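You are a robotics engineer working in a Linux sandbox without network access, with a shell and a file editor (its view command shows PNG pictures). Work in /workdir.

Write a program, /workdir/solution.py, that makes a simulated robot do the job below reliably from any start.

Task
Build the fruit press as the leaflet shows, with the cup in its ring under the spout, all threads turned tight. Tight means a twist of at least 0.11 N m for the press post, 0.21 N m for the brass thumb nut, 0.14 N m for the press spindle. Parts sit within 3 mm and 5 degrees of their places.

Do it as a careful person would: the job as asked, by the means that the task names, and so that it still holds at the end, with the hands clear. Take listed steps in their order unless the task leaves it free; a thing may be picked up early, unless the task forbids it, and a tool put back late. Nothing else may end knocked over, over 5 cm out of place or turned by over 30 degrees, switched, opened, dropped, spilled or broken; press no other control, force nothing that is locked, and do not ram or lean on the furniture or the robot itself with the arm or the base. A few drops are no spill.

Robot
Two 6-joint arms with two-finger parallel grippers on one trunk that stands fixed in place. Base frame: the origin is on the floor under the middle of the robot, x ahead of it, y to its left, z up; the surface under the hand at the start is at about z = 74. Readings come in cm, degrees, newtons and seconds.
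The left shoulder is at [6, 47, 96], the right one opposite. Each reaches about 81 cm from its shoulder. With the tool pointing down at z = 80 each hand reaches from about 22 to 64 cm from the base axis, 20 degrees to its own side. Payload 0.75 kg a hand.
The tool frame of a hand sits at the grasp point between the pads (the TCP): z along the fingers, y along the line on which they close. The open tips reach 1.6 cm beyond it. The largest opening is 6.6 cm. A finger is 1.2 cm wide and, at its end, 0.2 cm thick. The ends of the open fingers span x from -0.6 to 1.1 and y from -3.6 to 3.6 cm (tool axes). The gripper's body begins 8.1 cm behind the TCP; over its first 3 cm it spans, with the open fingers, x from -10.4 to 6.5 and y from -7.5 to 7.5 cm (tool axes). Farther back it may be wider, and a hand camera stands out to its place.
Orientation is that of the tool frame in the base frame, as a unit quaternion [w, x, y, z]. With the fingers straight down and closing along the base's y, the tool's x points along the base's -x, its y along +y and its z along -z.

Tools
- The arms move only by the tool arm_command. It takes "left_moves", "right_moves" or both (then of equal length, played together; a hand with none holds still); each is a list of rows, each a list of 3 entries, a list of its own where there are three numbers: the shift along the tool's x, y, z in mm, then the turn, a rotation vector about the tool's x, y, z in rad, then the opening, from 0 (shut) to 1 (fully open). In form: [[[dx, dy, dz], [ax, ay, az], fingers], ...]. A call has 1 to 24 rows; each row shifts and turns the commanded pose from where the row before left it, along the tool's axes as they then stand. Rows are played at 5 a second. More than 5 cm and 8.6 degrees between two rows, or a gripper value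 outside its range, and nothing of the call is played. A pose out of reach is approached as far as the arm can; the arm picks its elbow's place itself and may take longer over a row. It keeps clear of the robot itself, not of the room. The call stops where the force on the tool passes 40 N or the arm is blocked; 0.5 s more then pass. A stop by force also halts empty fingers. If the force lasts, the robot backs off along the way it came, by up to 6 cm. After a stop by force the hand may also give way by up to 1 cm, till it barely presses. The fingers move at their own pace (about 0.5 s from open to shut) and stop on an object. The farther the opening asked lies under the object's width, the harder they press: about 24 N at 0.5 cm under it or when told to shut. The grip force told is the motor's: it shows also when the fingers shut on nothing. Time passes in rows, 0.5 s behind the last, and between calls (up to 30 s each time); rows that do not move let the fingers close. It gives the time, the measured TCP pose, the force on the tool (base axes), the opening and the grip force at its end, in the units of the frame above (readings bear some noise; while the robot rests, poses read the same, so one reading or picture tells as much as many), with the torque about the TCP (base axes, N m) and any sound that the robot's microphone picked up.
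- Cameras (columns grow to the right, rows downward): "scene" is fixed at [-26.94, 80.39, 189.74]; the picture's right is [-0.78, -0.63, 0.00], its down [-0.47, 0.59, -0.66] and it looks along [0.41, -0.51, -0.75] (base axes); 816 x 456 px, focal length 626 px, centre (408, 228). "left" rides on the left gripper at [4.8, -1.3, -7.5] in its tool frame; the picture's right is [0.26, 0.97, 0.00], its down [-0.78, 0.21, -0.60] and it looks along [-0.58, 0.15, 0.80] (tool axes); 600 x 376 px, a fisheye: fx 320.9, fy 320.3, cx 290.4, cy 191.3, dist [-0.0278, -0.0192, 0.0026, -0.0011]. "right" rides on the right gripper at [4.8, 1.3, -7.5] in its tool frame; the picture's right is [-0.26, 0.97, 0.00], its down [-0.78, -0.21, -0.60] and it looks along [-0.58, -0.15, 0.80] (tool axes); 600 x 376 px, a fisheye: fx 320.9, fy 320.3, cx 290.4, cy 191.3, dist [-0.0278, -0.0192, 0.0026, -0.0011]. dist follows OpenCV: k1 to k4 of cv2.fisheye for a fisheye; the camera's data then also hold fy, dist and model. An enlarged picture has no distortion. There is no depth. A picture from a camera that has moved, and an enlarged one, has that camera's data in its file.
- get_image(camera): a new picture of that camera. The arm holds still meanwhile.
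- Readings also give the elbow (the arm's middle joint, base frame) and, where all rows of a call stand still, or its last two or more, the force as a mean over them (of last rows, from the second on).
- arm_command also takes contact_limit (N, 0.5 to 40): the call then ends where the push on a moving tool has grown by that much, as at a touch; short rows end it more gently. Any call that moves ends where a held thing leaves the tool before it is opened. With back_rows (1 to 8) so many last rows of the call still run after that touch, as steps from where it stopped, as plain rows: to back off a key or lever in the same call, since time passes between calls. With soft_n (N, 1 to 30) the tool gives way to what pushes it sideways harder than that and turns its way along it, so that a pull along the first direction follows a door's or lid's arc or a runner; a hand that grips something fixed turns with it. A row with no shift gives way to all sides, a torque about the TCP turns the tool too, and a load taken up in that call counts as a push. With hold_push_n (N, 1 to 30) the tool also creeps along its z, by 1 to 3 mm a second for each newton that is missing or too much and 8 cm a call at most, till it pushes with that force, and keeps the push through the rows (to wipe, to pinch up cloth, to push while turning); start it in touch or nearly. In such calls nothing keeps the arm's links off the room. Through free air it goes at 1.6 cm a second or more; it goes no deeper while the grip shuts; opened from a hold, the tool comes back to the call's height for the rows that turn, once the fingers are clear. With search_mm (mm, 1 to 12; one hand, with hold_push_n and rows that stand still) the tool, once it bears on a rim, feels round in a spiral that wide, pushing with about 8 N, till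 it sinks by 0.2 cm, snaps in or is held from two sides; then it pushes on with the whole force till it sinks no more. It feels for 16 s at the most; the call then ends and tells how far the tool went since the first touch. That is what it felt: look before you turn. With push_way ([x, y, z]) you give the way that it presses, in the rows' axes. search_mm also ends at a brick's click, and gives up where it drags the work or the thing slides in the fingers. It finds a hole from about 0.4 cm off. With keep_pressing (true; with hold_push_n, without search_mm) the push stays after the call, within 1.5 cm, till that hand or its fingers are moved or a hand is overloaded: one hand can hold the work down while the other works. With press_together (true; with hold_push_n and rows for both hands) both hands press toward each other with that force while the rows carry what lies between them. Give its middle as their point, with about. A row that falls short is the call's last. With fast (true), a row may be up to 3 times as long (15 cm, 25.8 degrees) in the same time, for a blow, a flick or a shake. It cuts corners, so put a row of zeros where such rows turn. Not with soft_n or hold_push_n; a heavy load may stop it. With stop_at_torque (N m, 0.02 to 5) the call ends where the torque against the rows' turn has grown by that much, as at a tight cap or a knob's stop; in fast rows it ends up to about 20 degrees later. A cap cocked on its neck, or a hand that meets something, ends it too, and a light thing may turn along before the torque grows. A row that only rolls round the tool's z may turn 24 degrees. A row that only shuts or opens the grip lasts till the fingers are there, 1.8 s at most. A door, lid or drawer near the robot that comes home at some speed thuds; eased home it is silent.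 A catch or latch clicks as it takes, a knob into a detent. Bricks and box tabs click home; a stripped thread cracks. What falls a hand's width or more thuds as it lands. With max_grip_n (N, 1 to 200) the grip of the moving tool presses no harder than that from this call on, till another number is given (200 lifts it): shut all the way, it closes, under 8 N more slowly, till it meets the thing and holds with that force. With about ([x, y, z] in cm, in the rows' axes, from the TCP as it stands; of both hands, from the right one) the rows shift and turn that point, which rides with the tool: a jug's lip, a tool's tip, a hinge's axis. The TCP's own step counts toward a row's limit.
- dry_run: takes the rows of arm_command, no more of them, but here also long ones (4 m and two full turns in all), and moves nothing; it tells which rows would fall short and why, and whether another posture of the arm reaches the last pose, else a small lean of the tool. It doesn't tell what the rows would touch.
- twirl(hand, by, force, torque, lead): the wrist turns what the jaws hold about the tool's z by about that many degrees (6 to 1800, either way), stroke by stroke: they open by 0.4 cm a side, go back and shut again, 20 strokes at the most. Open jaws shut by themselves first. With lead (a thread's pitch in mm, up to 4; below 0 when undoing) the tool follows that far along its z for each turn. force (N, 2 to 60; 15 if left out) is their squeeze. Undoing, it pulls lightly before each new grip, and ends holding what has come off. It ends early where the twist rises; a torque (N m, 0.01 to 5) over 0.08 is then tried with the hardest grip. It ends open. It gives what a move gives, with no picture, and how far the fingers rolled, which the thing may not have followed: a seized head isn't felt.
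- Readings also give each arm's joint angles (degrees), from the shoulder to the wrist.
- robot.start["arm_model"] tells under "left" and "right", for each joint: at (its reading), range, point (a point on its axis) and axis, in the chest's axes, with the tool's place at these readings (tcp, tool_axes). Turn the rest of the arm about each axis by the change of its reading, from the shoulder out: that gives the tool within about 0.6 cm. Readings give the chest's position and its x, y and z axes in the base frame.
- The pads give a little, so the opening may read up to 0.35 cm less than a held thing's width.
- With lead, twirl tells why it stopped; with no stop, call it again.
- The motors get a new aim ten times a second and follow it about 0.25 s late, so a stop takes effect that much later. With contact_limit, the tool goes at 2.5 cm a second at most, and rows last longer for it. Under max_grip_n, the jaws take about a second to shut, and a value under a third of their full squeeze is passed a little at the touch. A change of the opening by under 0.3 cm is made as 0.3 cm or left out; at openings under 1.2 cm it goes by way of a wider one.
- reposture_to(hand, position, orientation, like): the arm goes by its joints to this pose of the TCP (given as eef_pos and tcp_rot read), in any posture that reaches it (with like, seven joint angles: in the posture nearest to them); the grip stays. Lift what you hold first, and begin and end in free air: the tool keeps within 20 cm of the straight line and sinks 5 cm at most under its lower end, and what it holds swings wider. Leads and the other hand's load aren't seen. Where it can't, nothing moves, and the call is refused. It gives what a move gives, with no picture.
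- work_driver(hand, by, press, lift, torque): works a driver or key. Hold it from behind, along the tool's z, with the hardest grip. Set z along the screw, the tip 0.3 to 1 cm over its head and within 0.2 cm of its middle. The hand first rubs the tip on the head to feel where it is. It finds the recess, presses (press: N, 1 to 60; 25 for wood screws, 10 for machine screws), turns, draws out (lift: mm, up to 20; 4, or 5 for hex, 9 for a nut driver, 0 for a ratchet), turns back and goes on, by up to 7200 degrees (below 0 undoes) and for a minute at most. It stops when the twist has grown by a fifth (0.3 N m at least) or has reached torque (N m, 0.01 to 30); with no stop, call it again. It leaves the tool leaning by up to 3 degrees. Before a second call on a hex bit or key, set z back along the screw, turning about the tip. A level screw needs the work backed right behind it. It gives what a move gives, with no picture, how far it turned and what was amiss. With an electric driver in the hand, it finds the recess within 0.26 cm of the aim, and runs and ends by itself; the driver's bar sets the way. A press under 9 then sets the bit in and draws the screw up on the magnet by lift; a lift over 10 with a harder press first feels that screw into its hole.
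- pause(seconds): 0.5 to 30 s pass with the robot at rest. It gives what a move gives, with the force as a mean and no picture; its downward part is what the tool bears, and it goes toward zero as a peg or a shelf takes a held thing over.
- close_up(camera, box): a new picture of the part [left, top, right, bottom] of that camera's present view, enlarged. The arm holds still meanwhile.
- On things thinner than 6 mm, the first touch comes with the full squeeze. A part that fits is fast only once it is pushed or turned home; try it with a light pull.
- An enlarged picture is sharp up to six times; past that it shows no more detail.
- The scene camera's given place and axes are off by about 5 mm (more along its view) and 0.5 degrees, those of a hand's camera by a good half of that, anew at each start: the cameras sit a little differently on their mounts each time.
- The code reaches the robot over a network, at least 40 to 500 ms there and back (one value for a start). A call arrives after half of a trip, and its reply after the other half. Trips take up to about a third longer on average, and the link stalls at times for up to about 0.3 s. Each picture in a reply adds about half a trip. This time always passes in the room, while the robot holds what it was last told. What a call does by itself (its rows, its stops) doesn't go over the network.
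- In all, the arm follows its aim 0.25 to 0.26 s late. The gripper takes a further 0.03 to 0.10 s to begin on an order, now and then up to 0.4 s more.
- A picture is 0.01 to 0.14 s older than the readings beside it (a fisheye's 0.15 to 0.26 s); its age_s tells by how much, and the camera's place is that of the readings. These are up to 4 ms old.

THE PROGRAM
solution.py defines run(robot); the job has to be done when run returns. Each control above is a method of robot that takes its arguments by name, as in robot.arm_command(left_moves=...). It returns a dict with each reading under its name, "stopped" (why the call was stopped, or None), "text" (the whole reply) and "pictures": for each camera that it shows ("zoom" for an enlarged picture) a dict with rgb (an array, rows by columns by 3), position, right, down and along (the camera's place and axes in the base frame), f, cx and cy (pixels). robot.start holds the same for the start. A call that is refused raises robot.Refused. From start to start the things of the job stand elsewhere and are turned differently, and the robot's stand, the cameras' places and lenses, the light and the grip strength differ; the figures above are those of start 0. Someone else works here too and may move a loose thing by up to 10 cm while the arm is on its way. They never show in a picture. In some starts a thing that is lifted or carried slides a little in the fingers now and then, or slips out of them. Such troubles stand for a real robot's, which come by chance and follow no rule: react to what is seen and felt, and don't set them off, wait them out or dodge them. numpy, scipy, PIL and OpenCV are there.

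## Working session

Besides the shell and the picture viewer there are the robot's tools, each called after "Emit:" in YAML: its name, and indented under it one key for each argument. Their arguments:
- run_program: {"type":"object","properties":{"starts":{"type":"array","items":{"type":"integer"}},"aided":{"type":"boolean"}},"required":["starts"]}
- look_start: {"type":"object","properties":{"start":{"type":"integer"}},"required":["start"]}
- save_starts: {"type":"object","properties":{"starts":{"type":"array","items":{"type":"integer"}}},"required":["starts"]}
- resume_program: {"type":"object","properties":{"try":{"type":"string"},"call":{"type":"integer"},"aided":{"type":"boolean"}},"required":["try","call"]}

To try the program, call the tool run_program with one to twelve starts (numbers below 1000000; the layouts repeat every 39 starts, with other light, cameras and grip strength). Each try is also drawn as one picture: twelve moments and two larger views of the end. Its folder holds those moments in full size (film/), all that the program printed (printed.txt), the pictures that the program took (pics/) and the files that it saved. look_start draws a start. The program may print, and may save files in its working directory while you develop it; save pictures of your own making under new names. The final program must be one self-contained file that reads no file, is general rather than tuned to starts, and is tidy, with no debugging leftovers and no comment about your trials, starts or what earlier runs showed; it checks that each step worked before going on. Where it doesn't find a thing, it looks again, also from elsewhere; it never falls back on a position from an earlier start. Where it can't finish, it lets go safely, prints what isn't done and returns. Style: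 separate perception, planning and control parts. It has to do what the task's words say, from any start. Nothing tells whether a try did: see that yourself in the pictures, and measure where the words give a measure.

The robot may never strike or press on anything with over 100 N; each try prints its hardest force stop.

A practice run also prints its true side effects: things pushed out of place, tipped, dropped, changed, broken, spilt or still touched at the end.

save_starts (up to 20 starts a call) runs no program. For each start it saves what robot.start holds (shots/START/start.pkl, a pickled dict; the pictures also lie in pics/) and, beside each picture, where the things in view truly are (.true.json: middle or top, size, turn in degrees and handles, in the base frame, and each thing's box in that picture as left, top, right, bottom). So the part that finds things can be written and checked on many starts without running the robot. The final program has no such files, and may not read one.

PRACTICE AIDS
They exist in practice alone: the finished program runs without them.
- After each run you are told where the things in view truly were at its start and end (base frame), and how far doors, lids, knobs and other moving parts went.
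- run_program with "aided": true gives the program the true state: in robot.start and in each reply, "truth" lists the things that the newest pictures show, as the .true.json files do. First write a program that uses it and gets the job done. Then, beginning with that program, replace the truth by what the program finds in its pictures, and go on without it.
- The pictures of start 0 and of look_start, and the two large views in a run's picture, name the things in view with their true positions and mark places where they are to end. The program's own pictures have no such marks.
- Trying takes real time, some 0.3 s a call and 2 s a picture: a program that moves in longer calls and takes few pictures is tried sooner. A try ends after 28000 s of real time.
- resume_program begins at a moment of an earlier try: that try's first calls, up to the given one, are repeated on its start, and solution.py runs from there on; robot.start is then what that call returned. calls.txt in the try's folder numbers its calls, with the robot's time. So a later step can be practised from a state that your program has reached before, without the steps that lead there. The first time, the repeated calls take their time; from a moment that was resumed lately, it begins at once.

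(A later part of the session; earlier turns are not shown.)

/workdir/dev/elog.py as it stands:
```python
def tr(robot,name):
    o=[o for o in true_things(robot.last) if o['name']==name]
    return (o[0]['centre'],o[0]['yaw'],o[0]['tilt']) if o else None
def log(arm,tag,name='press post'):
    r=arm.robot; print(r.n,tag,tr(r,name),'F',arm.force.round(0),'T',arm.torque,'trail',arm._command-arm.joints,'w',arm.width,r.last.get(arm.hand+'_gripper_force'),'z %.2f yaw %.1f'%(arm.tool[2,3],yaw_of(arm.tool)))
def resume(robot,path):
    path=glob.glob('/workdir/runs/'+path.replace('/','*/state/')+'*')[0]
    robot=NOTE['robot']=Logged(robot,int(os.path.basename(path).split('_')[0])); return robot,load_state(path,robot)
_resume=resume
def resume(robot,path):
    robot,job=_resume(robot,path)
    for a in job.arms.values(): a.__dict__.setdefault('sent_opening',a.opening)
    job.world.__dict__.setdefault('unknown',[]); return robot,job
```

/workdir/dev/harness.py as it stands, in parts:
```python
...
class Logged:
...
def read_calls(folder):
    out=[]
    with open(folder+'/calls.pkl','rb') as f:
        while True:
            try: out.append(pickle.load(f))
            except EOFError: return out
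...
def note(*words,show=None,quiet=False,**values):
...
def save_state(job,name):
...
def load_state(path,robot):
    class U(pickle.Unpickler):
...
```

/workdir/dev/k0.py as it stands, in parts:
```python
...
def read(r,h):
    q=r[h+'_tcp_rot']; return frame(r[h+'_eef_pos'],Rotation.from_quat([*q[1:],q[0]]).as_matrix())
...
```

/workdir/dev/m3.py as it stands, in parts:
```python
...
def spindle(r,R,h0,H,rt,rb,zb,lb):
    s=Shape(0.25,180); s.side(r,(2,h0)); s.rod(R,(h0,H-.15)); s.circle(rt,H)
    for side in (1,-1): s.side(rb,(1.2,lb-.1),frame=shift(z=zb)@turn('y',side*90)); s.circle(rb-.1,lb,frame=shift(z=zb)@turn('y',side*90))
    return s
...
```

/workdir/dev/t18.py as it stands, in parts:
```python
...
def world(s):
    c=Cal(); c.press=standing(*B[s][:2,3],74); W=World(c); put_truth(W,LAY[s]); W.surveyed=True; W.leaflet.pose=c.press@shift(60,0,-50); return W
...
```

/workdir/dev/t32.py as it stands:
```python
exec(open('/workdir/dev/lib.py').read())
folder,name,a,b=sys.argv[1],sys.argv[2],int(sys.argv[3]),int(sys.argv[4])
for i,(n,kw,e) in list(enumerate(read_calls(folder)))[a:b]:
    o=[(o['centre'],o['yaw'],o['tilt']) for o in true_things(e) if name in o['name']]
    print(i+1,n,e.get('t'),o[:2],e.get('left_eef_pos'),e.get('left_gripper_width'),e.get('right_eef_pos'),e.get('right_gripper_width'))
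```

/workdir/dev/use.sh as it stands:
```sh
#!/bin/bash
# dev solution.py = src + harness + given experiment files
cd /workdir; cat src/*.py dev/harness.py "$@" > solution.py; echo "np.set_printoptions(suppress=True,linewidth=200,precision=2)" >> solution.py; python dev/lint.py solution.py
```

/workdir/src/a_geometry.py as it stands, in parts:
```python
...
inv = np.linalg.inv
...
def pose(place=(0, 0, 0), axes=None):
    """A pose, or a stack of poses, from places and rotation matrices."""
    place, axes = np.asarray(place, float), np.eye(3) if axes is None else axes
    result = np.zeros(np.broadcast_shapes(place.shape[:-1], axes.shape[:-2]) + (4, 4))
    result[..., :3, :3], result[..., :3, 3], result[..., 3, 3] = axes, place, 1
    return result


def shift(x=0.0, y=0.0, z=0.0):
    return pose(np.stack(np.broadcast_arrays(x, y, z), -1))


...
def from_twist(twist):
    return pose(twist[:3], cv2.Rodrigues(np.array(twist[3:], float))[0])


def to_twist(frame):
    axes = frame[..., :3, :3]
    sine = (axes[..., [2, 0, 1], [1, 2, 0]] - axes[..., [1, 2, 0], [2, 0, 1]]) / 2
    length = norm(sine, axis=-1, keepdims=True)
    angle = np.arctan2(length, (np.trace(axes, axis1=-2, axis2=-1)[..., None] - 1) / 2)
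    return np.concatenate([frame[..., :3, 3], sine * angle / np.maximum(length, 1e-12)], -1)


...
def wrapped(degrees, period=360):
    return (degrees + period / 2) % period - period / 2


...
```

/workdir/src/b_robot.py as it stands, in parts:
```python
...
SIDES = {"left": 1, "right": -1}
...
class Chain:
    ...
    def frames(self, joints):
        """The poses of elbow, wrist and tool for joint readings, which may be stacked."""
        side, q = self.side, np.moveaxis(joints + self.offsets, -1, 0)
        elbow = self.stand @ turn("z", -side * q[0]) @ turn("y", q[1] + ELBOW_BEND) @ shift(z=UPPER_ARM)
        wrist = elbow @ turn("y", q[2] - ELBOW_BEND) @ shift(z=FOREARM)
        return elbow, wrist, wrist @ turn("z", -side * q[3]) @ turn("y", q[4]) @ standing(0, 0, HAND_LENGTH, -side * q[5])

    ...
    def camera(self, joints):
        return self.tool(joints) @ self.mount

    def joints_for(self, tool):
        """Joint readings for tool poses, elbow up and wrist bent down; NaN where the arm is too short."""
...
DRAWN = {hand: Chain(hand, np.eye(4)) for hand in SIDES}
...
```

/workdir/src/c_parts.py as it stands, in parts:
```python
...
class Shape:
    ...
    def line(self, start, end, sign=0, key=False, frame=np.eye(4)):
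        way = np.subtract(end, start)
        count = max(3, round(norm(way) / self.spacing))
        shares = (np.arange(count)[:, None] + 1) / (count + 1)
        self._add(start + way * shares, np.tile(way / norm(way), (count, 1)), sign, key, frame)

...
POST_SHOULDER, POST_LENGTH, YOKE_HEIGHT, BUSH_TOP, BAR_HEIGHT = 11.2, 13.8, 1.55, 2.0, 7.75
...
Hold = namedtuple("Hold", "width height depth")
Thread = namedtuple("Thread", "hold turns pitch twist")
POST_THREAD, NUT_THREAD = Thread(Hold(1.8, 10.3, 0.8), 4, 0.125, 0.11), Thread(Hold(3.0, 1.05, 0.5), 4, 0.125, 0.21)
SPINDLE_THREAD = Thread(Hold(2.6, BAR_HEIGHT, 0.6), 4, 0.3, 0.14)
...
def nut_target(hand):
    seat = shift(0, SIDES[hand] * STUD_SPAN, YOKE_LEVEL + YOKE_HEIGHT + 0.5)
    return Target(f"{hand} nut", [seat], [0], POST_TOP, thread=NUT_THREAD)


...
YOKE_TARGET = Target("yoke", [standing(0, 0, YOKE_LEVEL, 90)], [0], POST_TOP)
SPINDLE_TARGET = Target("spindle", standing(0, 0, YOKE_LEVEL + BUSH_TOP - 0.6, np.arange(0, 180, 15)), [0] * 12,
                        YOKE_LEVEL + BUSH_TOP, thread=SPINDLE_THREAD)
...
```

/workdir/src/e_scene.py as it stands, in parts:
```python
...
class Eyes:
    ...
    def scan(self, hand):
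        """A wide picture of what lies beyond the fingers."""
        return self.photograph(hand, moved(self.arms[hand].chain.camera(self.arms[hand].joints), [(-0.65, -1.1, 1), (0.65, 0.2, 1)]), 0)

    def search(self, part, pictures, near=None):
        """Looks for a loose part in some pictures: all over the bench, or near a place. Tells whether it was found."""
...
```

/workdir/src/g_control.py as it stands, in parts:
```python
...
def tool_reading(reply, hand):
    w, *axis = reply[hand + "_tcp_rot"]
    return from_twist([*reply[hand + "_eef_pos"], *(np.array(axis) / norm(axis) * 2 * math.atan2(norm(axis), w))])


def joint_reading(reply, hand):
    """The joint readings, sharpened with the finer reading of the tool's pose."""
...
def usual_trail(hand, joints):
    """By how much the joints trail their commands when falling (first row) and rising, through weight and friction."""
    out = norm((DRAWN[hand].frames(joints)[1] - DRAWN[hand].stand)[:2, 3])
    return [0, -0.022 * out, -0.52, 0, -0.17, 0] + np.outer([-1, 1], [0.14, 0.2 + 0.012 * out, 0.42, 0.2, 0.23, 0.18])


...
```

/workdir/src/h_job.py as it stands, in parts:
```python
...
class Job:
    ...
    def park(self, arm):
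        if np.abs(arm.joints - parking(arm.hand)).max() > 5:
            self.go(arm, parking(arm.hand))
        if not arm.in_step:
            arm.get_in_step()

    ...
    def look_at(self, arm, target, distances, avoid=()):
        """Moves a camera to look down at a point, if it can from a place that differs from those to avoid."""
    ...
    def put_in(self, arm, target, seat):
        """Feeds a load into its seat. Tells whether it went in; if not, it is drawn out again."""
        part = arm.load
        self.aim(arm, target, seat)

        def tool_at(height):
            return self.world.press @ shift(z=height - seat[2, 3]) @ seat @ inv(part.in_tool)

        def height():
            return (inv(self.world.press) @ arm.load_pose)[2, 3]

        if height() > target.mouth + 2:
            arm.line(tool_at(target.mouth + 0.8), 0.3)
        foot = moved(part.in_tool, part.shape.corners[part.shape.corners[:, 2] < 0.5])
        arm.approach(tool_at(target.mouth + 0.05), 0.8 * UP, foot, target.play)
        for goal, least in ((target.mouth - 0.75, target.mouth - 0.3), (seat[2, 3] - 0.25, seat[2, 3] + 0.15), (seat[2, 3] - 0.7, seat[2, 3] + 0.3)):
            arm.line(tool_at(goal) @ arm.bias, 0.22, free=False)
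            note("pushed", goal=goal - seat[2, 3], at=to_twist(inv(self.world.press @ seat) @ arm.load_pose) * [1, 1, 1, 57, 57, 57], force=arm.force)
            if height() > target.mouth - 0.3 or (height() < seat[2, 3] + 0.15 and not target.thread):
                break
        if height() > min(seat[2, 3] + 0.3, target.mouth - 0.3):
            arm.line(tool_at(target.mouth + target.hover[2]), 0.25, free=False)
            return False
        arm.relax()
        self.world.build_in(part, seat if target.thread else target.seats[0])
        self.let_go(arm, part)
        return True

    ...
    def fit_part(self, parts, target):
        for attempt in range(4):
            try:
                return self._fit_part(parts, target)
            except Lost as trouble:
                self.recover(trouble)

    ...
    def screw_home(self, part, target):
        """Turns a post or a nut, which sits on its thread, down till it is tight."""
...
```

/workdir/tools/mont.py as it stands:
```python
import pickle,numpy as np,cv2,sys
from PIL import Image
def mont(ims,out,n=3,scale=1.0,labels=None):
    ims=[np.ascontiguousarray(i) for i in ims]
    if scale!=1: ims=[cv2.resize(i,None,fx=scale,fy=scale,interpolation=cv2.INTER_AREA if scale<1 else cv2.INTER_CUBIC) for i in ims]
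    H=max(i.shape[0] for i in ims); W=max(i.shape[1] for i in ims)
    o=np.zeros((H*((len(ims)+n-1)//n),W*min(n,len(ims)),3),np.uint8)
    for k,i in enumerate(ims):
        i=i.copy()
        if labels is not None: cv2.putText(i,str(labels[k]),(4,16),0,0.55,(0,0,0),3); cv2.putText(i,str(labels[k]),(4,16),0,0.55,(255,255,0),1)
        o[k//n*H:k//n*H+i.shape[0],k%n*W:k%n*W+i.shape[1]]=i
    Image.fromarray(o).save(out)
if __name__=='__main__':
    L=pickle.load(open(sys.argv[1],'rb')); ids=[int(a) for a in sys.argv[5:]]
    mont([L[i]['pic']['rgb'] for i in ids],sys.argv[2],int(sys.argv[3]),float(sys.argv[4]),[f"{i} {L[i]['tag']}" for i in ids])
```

View /tmp/m.png

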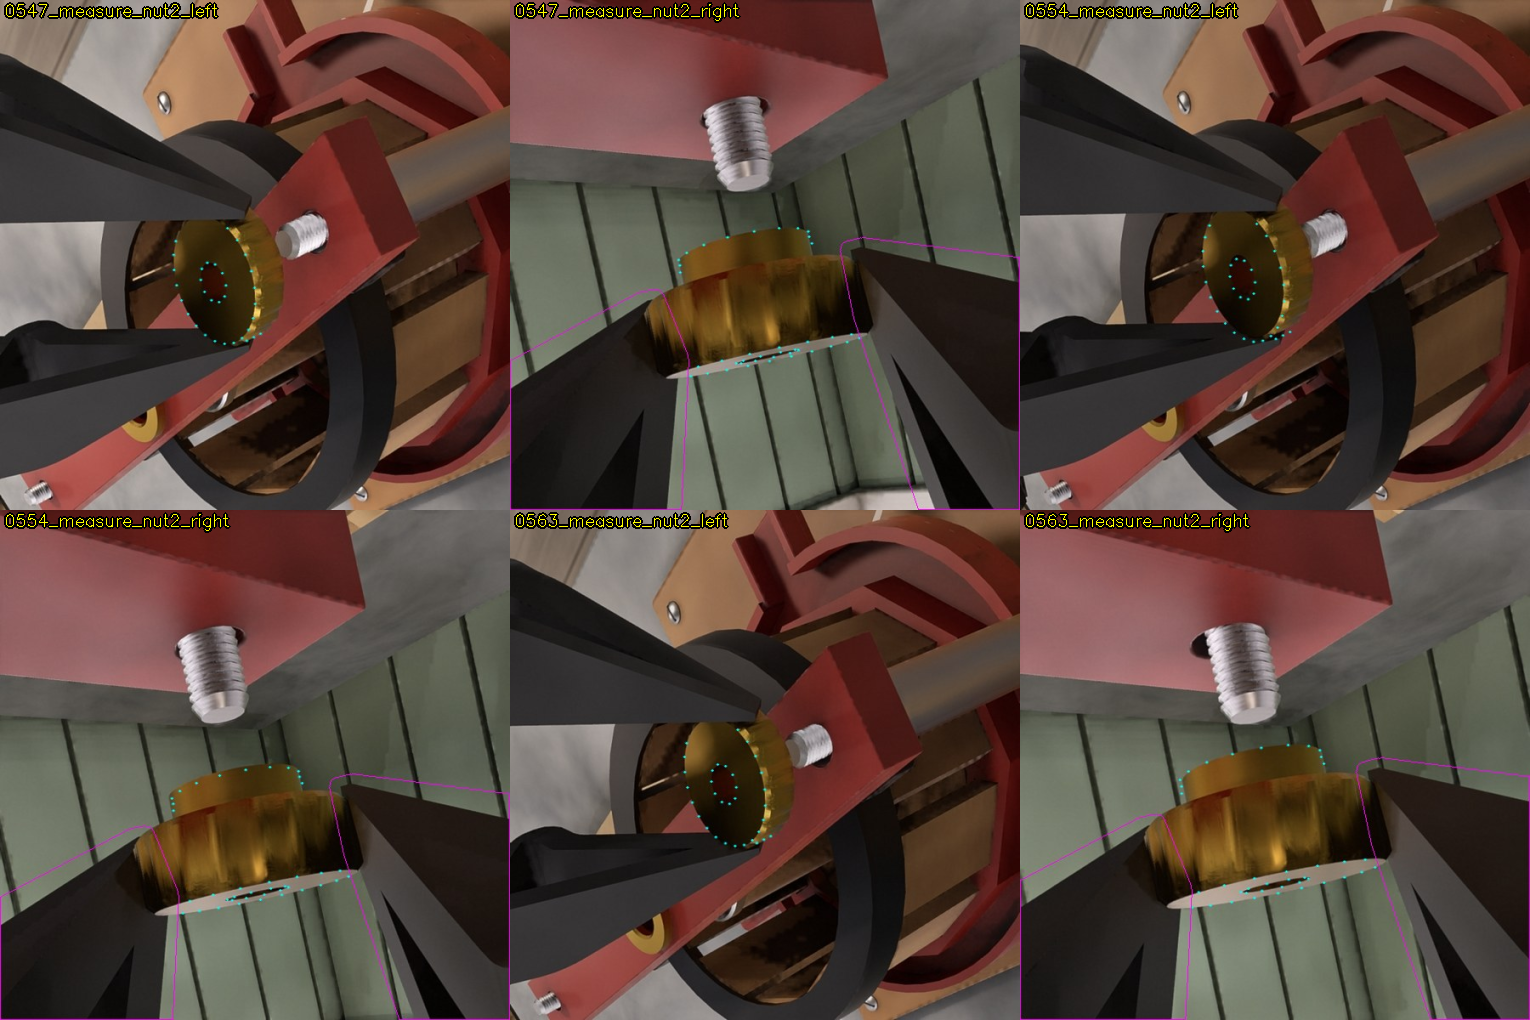

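```bash
cd /workdir; python - <<'E'
import re
p='src/c_parts.py'; s=open(p).read()
s=s.replace("Thread(Hold(3.0, 1.05, 0.5), 4, 0.125, 0.21)","Thread(Hold(3.0, 1.05, 0.5), 6.5, 0.125, 0.21)")
s=s.replace("YOKE_LEVEL + YOKE_HEIGHT + 0.5)","YOKE_LEVEL + YOKE_HEIGHT + 0.8)")
s=s.replace("YOKE_LEVEL + BUSH_TOP - 0.6, np","YOKE_LEVEL + BUSH_TOP - 0.3, np")
open(p,'w').write(s)
p='src/h_job.py'; s=open(p).read()
old=s[s.index("        for goal, least in ((target.mouth - 0.75"):s.index("            arm.line(tool_at(target.mouth + target.hover[2]), 0.25, free=False)")]
new='''        entered = max(target.mouth - 0.3, (target.mouth + seat[2, 3]) / 2)
        for goal in (target.mouth - 0.75, seat[2, 3] - 0.25, seat[2, 3] - 0.7):
            if goal > target.mouth - 0.7:
                continue
            arm.line(tool_at(goal) @ arm.bias, 0.22, free=False)
            note("pushed", goal=goal - seat[2, 3], at=to_twist(inv(self.world.press @ seat) @ arm.load_pose) * [1, 1, 1, 57, 57, 57], force=arm.force)
            if height() > entered or (height() < seat[2, 3] + 0.15 and not target.thread):
                break
        if height() > min(seat[2, 3] + 0.3, entered):
'''
s=s.replace(old,new)
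open(p,'w').write(s)
E
cat > dev/e24.py <<'E'
def run(robot):
    robot,job=resume(robot,'029/535'); W=job.world
    try:
        for h in SIDES:
            t=nut_target(h); p=job.fit_part([p for p in W.nuts if p.rack is W.post_rack],t); save_state(job,'nuton'); job.screw_home(p,t); save_state(job,'nut')
        for a in job.arms.values(): job.park(a)
        save_state(job,'nuts')
        pics=[]
        a=job.arms['right']
        for k in range(2):
            job.look_at(a,W.spindle.pose[:3,3]+[0,0,5],(26,32),[p.camera[:3,3] for p in pics]); pics.append(job.eyes.scan('right'))
        job.eyes.search(W.spindle,pics,W.spindle.pose[:3,3]); save_state(job,'spindlefound')
        job.fit_part([W.spindle],SPINDLE_TARGET); save_state(job,'spindleon')
    except Stuck as e:
        print('STUCK',e); save_state(job,'stuck')
E
dev/use.sh dev/elog.py dev/e24.py
```

```text
(no output)
```

Emit:
resume_program:
  try: "029_start23"
  call: 535
  aided: true

```text
start 23: the program ran to its end; ended at 1111 s after 26 calls; force stops 0; side effects: fp post on the floor; picture: runs/030_start23/film.png
truly, at the start (base frame, cm): oak stave middle [53.6, 41.9, 79.7], turned -99.0 degrees; oak stave middle [53.0, 37.8, 79.7], turned -99.0 degrees; oak stave middle [52.3, 33.6, 79.7], turned -99.0 degrees; oak stave middle [51.6, 29.5, 79.7], turned -99.0 degrees; oak stave middle [50.9, 25.3, 79.7], turned -99.0 degrees; oak stave middle [59.2, 41.0, 79.7], turned -99.0 degrees; oak stave middle [58.5, 36.9, 79.7], turned -99.0 degrees; oak stave middle [57.8, 32.7, 79.7], turned -99.0 degrees; oak stave middle [57.1, 28.6, 79.7], turned -99.0 degrees; oak stave middle [56.5, 24.4, 79.7], turned -99.0 degrees; basket hoop middle [56.4, -28.4, 74.8],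 turned -36.0 degrees; pressing ram middle [37.7, 30.0, 79.6], turned -80.0 degrees; press yoke middle [30.6, -24.9, 75.0], turned -89.0 degrees; enamel juice cup middle [36.4, 42.1, 75.7], turned -166.0 degrees; press post middle [38.3, -14.4, 83.7], turned -88.0 degrees; brass thumb nut middle [38.5, -19.3, 77.5], turned -88.0 degrees
truly, at the end (base frame, cm): oak stave middle [46.0, -0.9, 84.6], turned -90.0 degrees; oak stave middle [40.4, 3.1, 84.6], turned -162.0 degrees; oak stave middle [46.0, 10.9, 84.6], turned 90.0 degrees; oak stave middle [49.5, 0.2, 84.6], turned 126.0 degrees; oak stave middle [51.6, 3.2, 84.6], turned 162.0 degrees; oak stave middle [49.5, 9.8, 84.6], turned -126.0 degrees; oak stave middle [42.5, 9.7, 84.6], turned 126.0 degrees; oak stave middle [42.5, 0.2, 84.6], turned -126.0 degrees; oak stave middle [40.4, 6.8, 84.6], turned 162.0 degrees; oak stave middle [51.6, 6.8, 84.6], turned -162.0 degrees; basket hoop middle [46.0, 5.2, 88.9], turned 0.0 degrees; pressing ram middle [46.1, 5.1, 85.3], turned 23.0 degrees; press yoke middle [45.9, 4.9, 92.1], turned -90.0 degrees; enamel juice cup middle [36.4, 42.1, 75.7], turned -166.0 degrees; press post middle [6.2, 32.1, 0.9], turned -147.0 degrees; brass thumb nut middle [45.9, 16.8, 91.7], turned 4.0 degrees
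STUCK the nut 2 is not seen in its place
```

```bash
cd /workdir; export OMP_NUM_THREADS=1 OPENBLAS_NUM_THREADS=1; cat runs/030_start23/notes.txt | cut -c1-230; cat runs/030_start23/printed.txt | head; python dev/t32.py runs/030_start23 "press post" 0 30 | cut -c1-200; head -3 runs/030_start23/calls.txt; tail -3 runs/030_start23/calls.txt
```

```text
[535] pick nut 2 right cost=1.58 width=3.00 at=[-0.08  0.    1.11] tilt=54.87
[538] locate post rack support=0.82 seen=116 err=[ 0.05  0.02  0.02 -0.07 -0.13 -0.09]
[538] locate nut 2 support=0.93 seen=50 err=[ 0.03  0.04 -0.01  0.16 -0.06  0.  ]
[540] approach 0 off=0.05 miss=[0.03 0.01 0.04] force=[ 0.5 -0.6  1. ]
[541] closed nut 2 width=2.85 wanted=3.00 error=[-0.04  0.03 -0.01  0.31 -0.02  0.37] grip=33.00
[542] seat left nut cost=0.51 seat=0
[542] side view merit=7.44 stay=False sight=[ 4.75 17.51 15.94]
[546] anchor left support=0.48 seen=690 err=[-0.03 -0.14  0.   -0.08  0.32  0.08]
[547] anchor right support=0.03 seen=39 err=[ 0.01  0.03  0.04  0.03 -0.01  0.01]
[547] measure nut 2 left support=0.72 seen=69 err=[-0.22 -0.14 -0.22 -1.05  0.99  0.01]
[547] measure nut 2 right support=0.72 seen=69 err=[-0.22 -0.14 -0.22 -1.05  0.99  0.01]
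[548] approach 0 off=0.30 miss=[ 0.   -0.29 -0.7 ] force=[1.3 1.2 0.8]
[549] approach 1 off=0.28 miss=[ 0.23 -0.14 -0.64] force=[0.9 1.8 0.5]
[550] approach 2 off=0.13 miss=[-0.12 -0.06 -0.73] force=[-0.1  0.4 -0.5]
[551] approach 3 off=0.22 miss=[-0.21  0.06 -0.38] force=[-1.8 -2.5  0.1]
[552] approach 4 off=0.15 miss=[ 0.14 -0.01 -0.25] force=[ 0.4 -0.1  0.6]
[553] approach 5 off=0.09 miss=[ 0.09 -0.01 -0.27] force=[0.2 0.7 0.5]
[554] pushed goal=-0.50 at=[ 0.09 -0.06 -0.75  0.07 -0.27  0.05] force=[0.6 1.1 1.5]
[555] pushed goal=-0.70 at=[-0.03  0.16 -0.75  0.51  0.08  0.27] force=[-4.1 -5.9 -0.3]
[559] side view merit=-11.29 stay=True sight=[ 4.53 17.62 17.48]
[560] anchor left support=0.39 seen=683 err=[-0.01 -0.15  0.01 -0.11 -0.01 -0.02]
[561] anchor right support=0.14 seen=96 err=[ 0.16 -0.14  0.06 -0.04 -0.09 -0.14]
[561] measure nut 2 left support=0.10 seen=94 err=[ 0.14 -0.13  0.01  0.22 -0.34 -0.  ]
[561] measure nut 2 right support=0.10 seen=94 err=[ 0.14 -0.13  0.01  0.22 -0.34 -0.  ]
STUCK the nut 2 is not seen in its place
1 arm_command 1072.6 [([6.2, 32.1, 0.9], -147.0, 90), ([37.8, -7.3, 76.1], 89.0, 90)] [48.51, 16.11, 108.38] 2.41 [40.72, -2.45, 99.27] 4.08
2 arm_command 1076.2 [([6.2, 32.1, 0.9], -147.0, 90), ([37.8, -7.3, 76.1], 89.0, 90)] [48.5, 16.12, 108.43] 2.41 [34.52, -14.77, 81.71] 4.08
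3 close_up None [([6.2, 32.1, 0.9], -147.0, 90), ([37.8, -7.3, 76.1], 89.0, 90)] None None None None
4 arm_command 1078.1 [([6.2, 32.1, 0.9], -147.0, 90), ([37.8, -7.3, 76.1], 89.0, 90)] [48.53, 16.11, 108.42] 2.41 [36.63, -16.62, 79.76] 4.08
5 arm_command 1079.5 [([6.2, 32.1, 0.9], -147.0, 90), ([37.8, -7.3, 76.1], 89.0, 90)] [48.53, 16.11, 108.44] 2.41 [37.81, -17.53, 78.72] 4.08
6 arm_command 1080.5 [([6.2, 32.1, 0.9], -147.0, 90), ([37.8, -7.3, 76.1], 89.0, 90)] [48.53, 16.11, 108.45] 2.41 [37.82, -17.52, 78.7] 2.85
7 arm_command 1082.3 [([6.2, 32.1, 0.9], -147.0, 90), ([37.8, -7.3, 76.1], 89.0, 90)] [48.52, 16.12, 108.47] 2.41 [37.93, -17.41, 81.57] 2.85
8 arm_command 1084.3 [([6.2, 32.1, 0.9], -147.0, 90), ([37.8, -7.3, 76.1], 89.0, 90)] [51.95, 25.41, 107.72] 2.41 [37.93, -17.44, 81.63] 2.85
9 arm_command 1088.6 [([6.2, 32.1, 0.9], -147.0, 90), ([37.8, -7.3, 76.1], 89.0, 90)] [51.97, 25.41, 107.7] 2.41 [28.22, 10.39, 92.46] 2.85
10 arm_command 1092.6 [([6.2, 32.1, 0.9], -147.0, 90), ([37.8, -7.3, 76.1], 89.0, 90)] [51.99, 25.4, 107.68] 2.41 [44.9, 15.93, 97.9] 2.83
11 close_up None [([6.2, 32.1, 0.9], -147.0, 90), ([37.8, -7.3, 76.1], 89.0, 90)] None None None None
12 close_up None [([6.2, 32.1, 0.9], -147.0, 90), ([37.8, -7.3, 76.1], 89.0, 90)] None None None None
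13 arm_command 1094.7 [([6.2, 32.1, 0.9], -147.0, 90), ([37.8, -7.3, 76.1], 89.0, 90)] [51.99, 25.4, 107.67] 2.41 [44.79, 16.0, 96.44] 2.83
14 arm_command 1096.3 [([6.2, 32.1, 0.9], -147.0, 90), ([37.8, -7.3, 76.1], 89.0, 90)] [52.0, 25.4, 107.67] 2.41 [45.01, 16.13, 96.49] 2.83
15 arm_command 1098.1 [([6.2, 32.1, 0.9], -147.0, 90), ([37.8, -7.3, 76.1], 89.0, 90)] [51.99, 25.37, 107.63] 2.41 [44.67, 16.2, 96.4] 2.83
16 arm_command 1099.7 [([6.2, 32.1, 0.9], -147.0, 90), ([37.8, -7.3, 76.1], 89.0, 90)] [52.0, 25.37, 107.62] 2.41 [44.57, 16.32, 96.75] 2.83
17 arm_command 1101.3 [([6.2, 32.1, 0.9], -147.0, 90), ([37.8, -7.3, 76.1], 89.0, 90)] [52.0, 25.37, 107.61] 2.41 [44.9, 16.24, 96.88] 2.83
18 arm_command 1102.9 [([6.2, 32.1, 0.9], -147.0, 90), ([37.8, -7.3, 76.1], 89.0, 90)] [52.0, 25.37, 107.61] 2.41 [44.86, 16.25, 96.86] 2.83
19 arm_command 1103.7 [([6.2, 32.1, 0.9], -147.0, 90), ([37.8, -7.3, 76.1], 89.0, 90)] [52.0, 25.37, 107.6] 2.41 [44.83, 16.21, 96.07] 2.83
20 arm_command 1104.6 [([6.2, 32.1, 0.9], -147.0, 90), ([37.8, -7.3, 76.1], 89.0, 90)] [52.01, 25.37, 107.6] 2.41 [44.73, 16.4, 96.07] 2.83
21 arm_command 1105.4 [([6.2, 32.1, 0.9], -147.0, 90), ([37.8, -7.3, 76.1], 89.0, 90)] [52.01, 25.37, 107.6] 2.41 [44.72, 16.44, 96.05] 2.83
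22 arm_command 1106.7 [([6.2, 32.1, 0.9], -147.0, 90), ([37.8, -7.3, 76.1], 89.0, 90)] [52.01, 25.37, 107.59] 2.41 [44.74, 16.36, 95.89] 3.63
23 arm_command 1108.7 [([6.2, 32.1, 0.9], -147.0, 90), ([37.8, -7.3, 76.1], 89.0, 90)] [52.01, 25.36, 107.59] 2.41 [43.71, 14.83, 96.9] 3.63
24 arm_command 1110.4 [([6.2, 32.1, 0.9], -147.0, 90), ([37.8, -7.3, 76.1], 89.0, 90)] [52.01, 25.36, 107.58] 2.41 [42.19, 12.78, 98.5] 3.63
25 close_up None [([6.2, 32.1, 0.9], -147.0, 90), ([37.8, -7.3, 76.1], 89.0, 90)] None None None None
26 close_up None [([6.2, 32.1, 0.9], -147.0, 90), ([37.8, -7.3, 76.1], 89.0, 90)] None None None None
1 3.1 s arm_command
2 3.9 s reposture_to
3 7.3 s arm_command
559 1110.4 s arm_command
560 1110.6 s close_up
561 1111.1 s close_up
```

View /workdir/runs/030_start23/film.png

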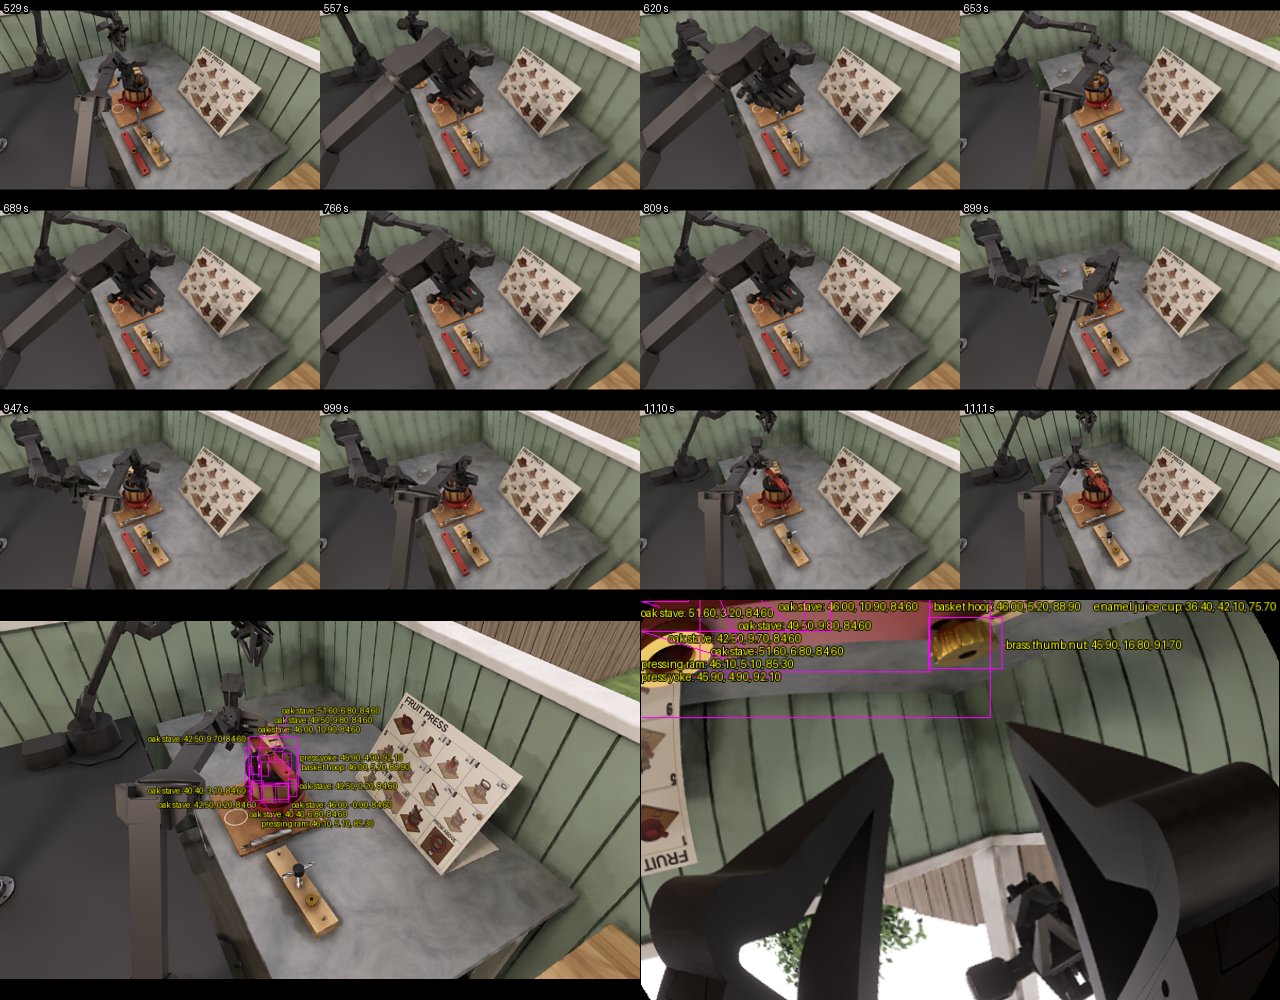

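```bash
cd /workdir; export OMP_NUM_THREADS=1 OPENBLAS_NUM_THREADS=1; cat dev/t23.py; cat dev/lib.py
```

```text
exec(open('/workdir/dev/lib.py').read())
folder=sys.argv[1]; hand=sys.argv[2]; a,b=int(sys.argv[3]),int(sys.argv[4])
C=read_calls(folder); sent=None
for i,(n,kw,e) in enumerate(C):
    if n=='reposture_to' and kw['hand']==hand: sent=tool_reading({hand+'_tcp_rot':kw['orientation'],hand+'_eef_pos':kw['position']},hand); q=joint_reading(e,hand)
    if n=='arm_command' and hand+'_moves' in kw and sent is not None:
        cs=[]; c0=DRAWN[hand].joints_for(sent)
        for r in kw[hand+'_moves']: sent=sent@from_twist(np.r_[np.array(r[0])/10,r[1]]); cs.append(DRAWN[hand].joints_for(sent))
        q2=joint_reading(e,hand)
        if a<=i+1<=b: print(i+1,len(cs),'first',cs[0]-c0,'dcmd',cs[-1]-c0,'dq',q2-q,'trail',cs[-1]-q2,np.array(e[hand+'_wrist_force']))
        q=q2
"""dev: loads the src modules into one namespace, plus drawing helpers"""
import glob,sys,pickle,json,time
sys.path.insert(0,'/workdir/tools')
for _f in sorted(glob.glob('/workdir/src/*.py')): exec(compile(open(_f).read(),_f,'exec'))
from mont import mont
np.set_printoptions(suppress=True,linewidth=200,precision=2)
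def load(s): return pickle.load(open(f'/workdir/shots/{s}/start.pkl','rb'))
def truth(s,cam='scene'): return json.load(open(glob.glob(f'/workdir/shots/{s}/pics/*{cam}.true.json')[0]))
def draw(pic,items,s=1.0,colour=(0,255,255),crop=None):
    im=cv2.resize(pic.rgb,None,fx=s,fy=s,interpolation=cv2.INTER_CUBIC); allu=[]
    for shape,frame in items:
        P=shape.outline(moved(inv(frame),pic.camera[:3,3]))[0]; P=P[pic.shows(frame,P,shape.solids)]
        for u in (pic.pixels(moved(inv(pic.camera)@frame,P))+0.5)*s-0.5:
            cv2.circle(im,tuple(np.round(u*16).astype(int)),12,colour,-1,cv2.LINE_AA,4); allu.append(u)
    cs,_=cv2.findContours(cv2.resize(pic.covered,None,fx=s,fy=s),cv2.RETR_EXTERNAL,cv2.CHAIN_APPROX_SIMPLE); cv2.drawContours(im,cs,-1,(255,0,255),1)
    if crop and allu:
        c=np.mean([np.min(allu,0),np.max(allu,0)],0); im=cv2.getRectSubPix(im,(crop,crop),tuple(map(float,np.round(c)+.5*(1-crop%2))))
    return im
exec(open('/workdir/dev/harness.py').read())
def run_pictures(folder,cal,upto=10**9):
    out=[]
    for i,(n,kw,e) in enumerate(read_calls(folder)[:upto]):
        if 'left_joint angles' in e: last=e
        if n=='close_up' and kw['camera'] in SIDES:
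            h=kw['camera']; p=Picture(unpack(e)['pictures']['zoom']); p.hand,p.joints,p.n,p.reply=h,joint_reading(last,h),i+1,last
            p.camera=cal.chains[h].camera(p.joints); p.robot_solids=[]; p.anchored=None; p.loads=[]
            for sign in (1,-1): p.cover(moved(inv(cal.chains[h].mount), finger_corners(last[h+'_gripper_width'], sign, (1.7, -4.4, -5.6))), 0.012 * p.focal)
            out.append(p)
    return out

def calibrated(name):
    mounts,press,S=pickle.load(open('/workdir/dev/sight2.pkl','rb'))[name]; cal=Calibration(mounts); cal.expect(press[:2,3],2)
    for s in S: cal.add(*s[:4])
    return cal
```

```bash
cd /workdir; export OMP_NUM_THREADS=1 OPENBLAS_NUM_THREADS=1; cat > dev/t33.py <<'E'
exec(open('/workdir/dev/lib.py').read())
# joint trail table for resumed runs: state file gives the commanded pose
folder,state,hand,a,b=sys.argv[1],sys.argv[2],sys.argv[3],int(sys.argv[4]),int(sys.argv[5])
job=load_state(glob.glob('/workdir/runs/'+state.replace('/','*/state/')+'*')[0],None); base=int(state.split('/')[1])
sent=job.arms[hand].sent; q=job.arms[hand].joints; print(job.arms[hand].extra_trail)
for i,(n,kw,e) in enumerate(read_calls(folder)):
    if n=='reposture_to' and kw['hand']==hand: sent=tool_reading({hand+'_tcp_rot':kw['orientation'],hand+'_eef_pos':kw['position']},hand); q=joint_reading(e,hand)
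    if n=='arm_command' and hand+'_moves' in kw:
        cs=[]; c0=DRAWN[hand].joints_for(sent)
        for r in kw[hand+'_moves']: sent=sent@from_twist(np.r_[np.array(r[0])/10,r[1]]); cs.append(DRAWN[hand].joints_for(sent))
        q2=joint_reading(e,hand)
        if a<=i+1+base<=b: print(i+1+base,'dcmd',(cs[-1]-c0)[[0,1,2,4]],'dq',(q2-q)[[0,1,2,4]],'trail',(cs[-1]-q2)[[0,1,2,4]],'q',q2[[1,2,4]].round(),np.array(e[hand+'_wrist_force']))
        q=q2
print(usual_trail(hand,q))
E
python dev/t33.py runs/030_start23 029/535 right 536 558; python dev/t33.py runs/029_start23 020/306 right 545 575
```

```text
[[-0.02 -0.42 -0.07  0.04  0.53  0.44]
 [-0.04 -0.24 -0.03 -0.51  0.23  0.16]]
536 dcmd [13.49 -8.78 10.03  7.11] dq [ 13.17 -10.82  10.46   6.78] trail [ 0.2  -0.3  -0.54  0.61] q [28. 66. 65.] [0.6 0.5 2.1]
537 dcmd [14.   11.46 32.99  7.57] dq [13.94 11.65 31.87  7.96] trail [ 0.26 -0.5   0.58  0.21] q [40. 98. 73.] [0.8 0.6 1.2]
539 dcmd [-3.73  1.89  1.61 -3.69] dq [-3.28  1.88  2.14 -3.52] trail [-0.18 -0.49  0.05  0.05] q [ 42. 100.  70.] [1.1 1.2 0.8]
540 dcmd [-1.93  1.14  0.56 -1.91] dq [-2.    1.22  0.26 -1.66] trail [-0.12 -0.57  0.35 -0.2 ] q [ 43. 100.  68.] [ 0.5 -0.6  1. ]
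541 dcmd [0. 0. 0. 0.] dq [ 0.    0.02  0.02 -0.05] trail [-0.12 -0.6   0.33 -0.15] q [ 43. 100.  68.] [0.  0.6 2.8]
542 dcmd [ 0.   -5.56  0.45  2.22] dq [ 0.   -3.93  0.45  1.84] trail [-0.12 -2.22  0.33  0.23] q [ 39. 101.  70.] [ 1.4  3.6 -3.3]
544 dcmd [ 10.81  -6.6  -21.49 -37.9 ] dq [ 10.57  -6.51 -20.18 -37.56] trail [ 0.12 -2.31 -0.98 -0.1 ] q [32. 81. 32.] [ 0.3  2.5 -2.5]
545 dcmd [-14.66  22.66 -43.6    2.84] dq [-14.51  20.91 -43.55   2.65] trail [-0.03 -0.56 -1.04  0.09] q [53. 37. 35.] [-2.8 -6.9 -1.5]
548 dcmd [ 0.28 -0.28  3.91 -4.04] dq [ 0.16 -0.27  3.74 -3.93] trail [ 0.09 -0.56 -0.87 -0.03] q [53. 41. 31.] [1.3 1.2 0.8]
549 dcmd [-0.32  0.1   0.04 -0.66] dq [-0.21  0.42 -0.63 -0.46] trail [-0.02 -0.89 -0.2  -0.22] q [53. 40. 31.] [0.9 1.8 0.5]
550 dcmd [ 0.36 -0.14  0.35 -0.37] dq [ 0.18 -0.37  0.79 -0.36] trail [ 0.17 -0.66 -0.64 -0.23] q [53. 41. 30.] [-0.1  0.4 -0.5]
551 dcmd [ 0.    0.08 -0.03 -0.24] dq [ 0.12 -0.11 -0.28  0.09] trail [ 0.05 -0.48 -0.39 -0.56] q [53. 41. 30.] [-1.8 -2.5  0.1]
552 dcmd [-0.38  0.09 -0.16  0.03] dq [-0.24  0.07 -0.1  -0.42] trail [-0.1  -0.45 -0.45 -0.11] q [53. 41. 30.] [ 0.4 -0.1  0.6]
553 dcmd [ 0.33  0.04 -0.2   0.37] dq [-0.    0.09 -0.3   0.4 ] trail [ 0.23 -0.51 -0.35 -0.14] q [53. 40. 30.] [0.2 0.7 0.5]
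554 dcmd [-0.01  0.18  1.19 -1.31] dq [ 0.01 -0.01  1.57 -1.53] trail [ 0.22 -0.32 -0.73  0.07] q [53. 42. 29.] [0.6 1.1 1.5]
555 dcmd [-0.    0.05 -0.85 -0.32] dq [ 0.02  0.26 -0.43 -0.1 ] trail [ 0.19 -0.52 -1.15 -0.14] q [53. 42. 29.] [-4.1 -5.9 -0.3]
556 dcmd [-0.18 -1.09  0.69  0.28] dq [ 0.02  0.19 -0.4   0.32] trail [-0.01 -1.8  -0.05 -0.18] q [54. 41. 29.] [ 1.3  2.8 -0.8]
557 dcmd [0. 0. 0. 0.] dq [ 0.   -0.03  0.26  0.02] trail [-0.01 -1.77 -0.31 -0.2 ] q [53. 41. 29.] [3.  5.5 0.8]
558 dcmd [ 0.46 -6.59  9.33 -2.64] dq [ 0.24 -6.15  9.57 -2.71] trail [ 0.22 -2.21 -0.55 -0.13] q [47. 51. 26.] [ 4.7  7.4 -1. ]
[[-0.14 -2.01 -0.94 -0.2  -0.4  -0.18]
 [ 0.14 -0.33 -0.1   0.2   0.06  0.18]]
[[-0.   -0.28 -0.13 -0.32  0.24  0.16]
 [ 0.07 -0.15 -0.07 -0.09  0.18  0.12]]
545 dcmd [-14.61  22.45 -43.21   2.25] dq [-14.45  20.82 -43.54   2.11] trail [-0.03 -0.75 -0.47 -0.37] q [53. 37. 35.] [-4.1 -7.1 -0.5]
548 dcmd [ 0.27  0.95  0.69 -0.74] dq [ 0.07  0.62  0.58 -1.14] trail [ 0.16 -0.42 -0.37  0.03] q [54. 38. 34.] [-0.2  0.3  2.3]
549 dcmd [ 0.01  0.14 -0.25  0.01] dq [-0.01  0.36 -0.39  0.14] trail [ 0.18 -0.63 -0.22 -0.1 ] q [54. 38. 34.] [0.1 0.8 1.5]
550 dcmd [-0.01  0.11  1.34 -1.39] dq [ 0.07 -0.25  0.93 -1.21] trail [ 0.11 -0.27  0.19 -0.28] q [54. 38. 33.] [-5.9 -7.9 10. ]
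551 dcmd [-0.25 -0.24 -3.85  3.22] dq [ 0.08  0.59 -2.39  2.75] trail [-0.22 -1.11 -1.27  0.18] q [55. 36. 35.] [-2.4 -5.2 -2.5]
552 dcmd [-0.01 -2.01  0.   -0.  ] dq [-0.12 -0.43 -0.53  0.32] trail [-0.1  -2.69 -0.74 -0.14] q [54. 36. 36.] [ 1.8  3.4 -2.1]
555 dcmd [0.29 0.16 1.7  0.29] dq [ 0.04 -0.02  0.96  0.72] trail [ 0.15 -2.5   0.   -0.58] q [54. 37. 36.] [ 4.5  8.5 -0.1]
556 dcmd [ 0.    0.09 -0.06 -0.3 ] dq [ 0.17 -0.33  0.91 -1.03] trail [-0.02 -2.09 -0.97  0.15] q [54. 37. 35.] [4.3 8.8 0.7]
557 dcmd [-0.34  0.3  -0.56  0.26] dq [-0.1   0.5  -1.66  1.12] trail [-0.26 -2.29  0.13 -0.71] q [54. 36. 36.] [ 3.3  7.2 -0.9]
558 dcmd [-0.03 -0.01  0.03 -0.04] dq [-0.21 -0.03 -0.02 -0.2 ] trail [-0.09 -2.26  0.18 -0.55] q [54. 36. 36.] [ 3.5  6.5 -0.5]
559 dcmd [-0.    2.04  1.45 -1.45] dq [ 0.14  0.09  1.47 -2.03] trail [-0.23 -0.31  0.16  0.03] q [54. 37. 34.] [-1.8 -1.3  3.7]
560 dcmd [ 0.   -0.34 -3.73  3.39] dq [ 0.04 -0.11 -2.17  3.25] trail [-0.27 -0.54 -1.4   0.17] q [54. 35. 37.] [-2.6 -4.4 -0.2]
561 dcmd [ 0.12 -0.    0.   -0.  ] dq [-0.01  0.   -0.01 -0.01] trail [-0.14 -0.54 -1.39  0.18] q [54. 35. 37.] [-4.4 -8.1 -1.9]
564 dcmd [-0.02 -0.41 -0.7   0.53] dq [ 0.01  1.04 -2.09  0.88] trail [-0.17 -1.99 -0.   -0.17] q [55. 33. 38.] [3.7 5.5 0.1]
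565 dcmd [-0.01  1.97  1.66 -1.54] dq [-0.01 -0.05  2.   -1.78] trail [-0.17  0.03 -0.35  0.07] q [55. 35. 37.] [-7.4 -8.4 10.6]
566 dcmd [ 0.02  0.32 -4.91  3.59] dq [ 0.05  0.35 -1.92  2.06] trail [-0.2  -0.   -3.34  1.59] q [56. 33. 39.] [-3.7 -6.2 -2.2]
567 dcmd [-0.02  0.   -0.    0.  ] dq [-0.1   0.28 -1.5   1.11] trail [-0.12 -0.28 -1.84  0.49] q [56. 32. 40.] [-3.7 -6.6 -1.4]
570 dcmd [-0.09 -2.52  3.39 -1.41] dq [-0.02 -0.31  1.63 -0.45] trail [-0.18 -2.49 -0.08 -0.48] q [56. 33. 39.] [4.9 9.6 0.6]
571 dcmd [-0.04  0.1  -0.08 -0.28] dq [-0.19  0.13 -0.54 -0.12] trail [-0.03 -2.52  0.38 -0.64] q [56. 33. 39.] [ 4.5  7.4 -0.1]
572 dcmd [ 0.31  0.05 -0.14  0.11] dq [ 0.17 -0.03  0.2   0.11] trail [ 0.11 -2.44  0.04 -0.64] q [56. 33. 39.] [5.1 6.9 0.2]
573 dcmd [-0.28  0.05 -0.02 -0.16] dq [-0.06 -0.04  0.32 -0.4 ] trail [-0.11 -2.35 -0.3  -0.4 ] q [56. 33. 39.] [ 2.1  6.8 -1.1]
574 dcmd [-0.    2.07  1.67 -1.56] dq [ 0.08 -0.24  1.2  -1.39] trail [-0.19 -0.05  0.18 -0.57] q [55. 34. 37.] [ -7.7 -11.5   7.4]
575 dcmd [ 0.02  0.13 -5.01  4.09] dq [ 0.08  1.11 -3.54  3.34] trail [-0.25 -1.03 -1.29  0.19] q [56. 31. 41.] [-3.1 -5.7 -1.8]
[[-0.14 -2.18 -0.94 -0.2  -0.4  -0.18]
 [ 0.14 -0.38 -0.1   0.2   0.06  0.18]]
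```

```bash
cd /workdir; export OMP_NUM_THREADS=1 OPENBLAS_NUM_THREADS=1; cat > dev/t34.py <<'E'
exec(open('/workdir/dev/lib.py').read())
# regress joint trail on gravity levers
import os
def levers(hand,q):
    def z(q):
        e,w,t=DRAWN[hand].frames(q); return np.stack([e[...,2,3],w[...,2,3],(t@shift(z=-10))[...,2,3],(t@shift(x=1))[...,2,3]-t[...,2,3]],-1)
    return (z(q+0.01*np.eye(6))-z(q))/np.radians(0.01)   # 6x4
rows=[]
for folder,state in [('013_start14',None),('013_start23',None),('013_start34',None),('014_start1',None),('014_start10',None),('015_start23',None),('020_start23',None),('020_start26',None),('029_start23','020_start23/state/306')]:
    C=read_calls('runs/'+folder); sent={}; q={}
    if state:
        job=load_state(glob.glob('runs/'+state+'*')[0],None); sent={h:a.sent for h,a in job.arms.items()}; q={h:a.joints for h,a in job.arms.items()}
    for n,kw,e in C:
        for hand in SIDES:
            if n=='reposture_to' and kw['hand']==hand: sent[hand]=tool_reading({hand+'_tcp_rot':kw['orientation'],hand+'_eef_pos':kw['position']},hand); q[hand]=joint_reading(e,hand)
            if n=='arm_command' and hand+'_moves' in kw and hand in sent:
                cs=[DRAWN[hand].joints_for(sent[hand])]
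                for r in kw[hand+'_moves']: sent[hand]=sent[hand]@from_twist(np.r_[np.array(r[0])/10,r[1]]); cs.append(DRAWN[hand].joints_for(sent[hand]))
                q2=joint_reading(e,hand); cs=np.array(cs)
                if e.get('stopped'): sent.pop(hand); continue
                if len(cs)>6 and np.isfinite(cs).all() and cs[-1,2]>36 and abs(e[hand+'_wrist_force'][2])<6:
                    last=cs[-1]-cs[-5]; mono=(np.sign(np.diff(cs[-5:],axis=0))==np.sign(last)).all(0)&(np.abs(last)>[.6,2.2,1.5,1,1,1])
                    rows.append((folder,hand,levers(hand,q2),np.sign(last)*mono,wrapped(cs[-1]-q2),usual_trail(hand,q2),kw[hand+'_moves'][-1][2]==0))
                q[hand]=q2
print(len(rows))
G=np.array([r[2] for r in rows]); S=np.array([r[3] for r in rows]); T=np.array([r[4] for r in rows]); U=np.array([r[5] for r in rows]); L=np.array([r[6] for r in rows]); grp=np.array([r[0]+r[1] for r in rows])
pickle.dump((G,S,T,U,L,grp),open('/tmp/trail.pkl','wb'))
for j in range(6):
    k=(S[:,j]!=0)&~L; s=S[k,j]; t=T[k,j]; g=G[k,j]
    old=t-np.where(s>0,U[k,1,j],U[k,0,j])
    tot=g[:,:3].sum(1)
    A=np.c_[np.ones(k.sum()),g,s,s*np.abs(tot)]
    w=np.ones(k.sum())
    for _ in range(5):
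        c=np.linalg.lstsq(A*w[:,None],t*w,rcond=1e-6)[0]; r=t-A@c; w=1/np.sqrt(1+(r/0.3)**2)
    def within(r):
        r=r.copy()
        for gname in set(grp):
            for sg in (1,-1):
                m=(grp[k]==gname)&(s==sg)
                if m.any(): r[m]-=np.median(r[m])
        return np.sqrt(np.mean(r**2))
    print(j,k.sum(),'old %.2f/%.2f new %.2f/%.2f'%(old.std(),within(old),r.std(),within(r)),np.array2string(c,precision=4))
E
python dev/t34.py
```

```text
574
0 393 old 0.17/0.15 new 0.16/0.15 [0.0075 0.     0.     0.     0.     0.1614 0.    ]
1 298 old 0.22/0.19 new 0.20/0.17 [-0.153   0.0163 -0.0035  0.0175 -0.017   0.21    0.0054]
2 330 old 0.33/0.29 new 0.32/0.28 [-0.0049  0.      0.001   0.013   0.0071  0.3104  0.0027]
3 364 old 0.38/0.35 new 0.31/0.29 [ 0.0048  0.     -0.      0.0519 -0.0379  0.1803  0.0085]
4 375 old 0.25/0.23 new 0.24/0.21 [-0.0255  0.      0.      0.0272 -0.0324  0.1867 -0.0038]
5 441 old 0.35/0.33 new 0.35/0.33 [-0.0004  0.      0.      0.     -0.0836  0.201   0.    ]
```

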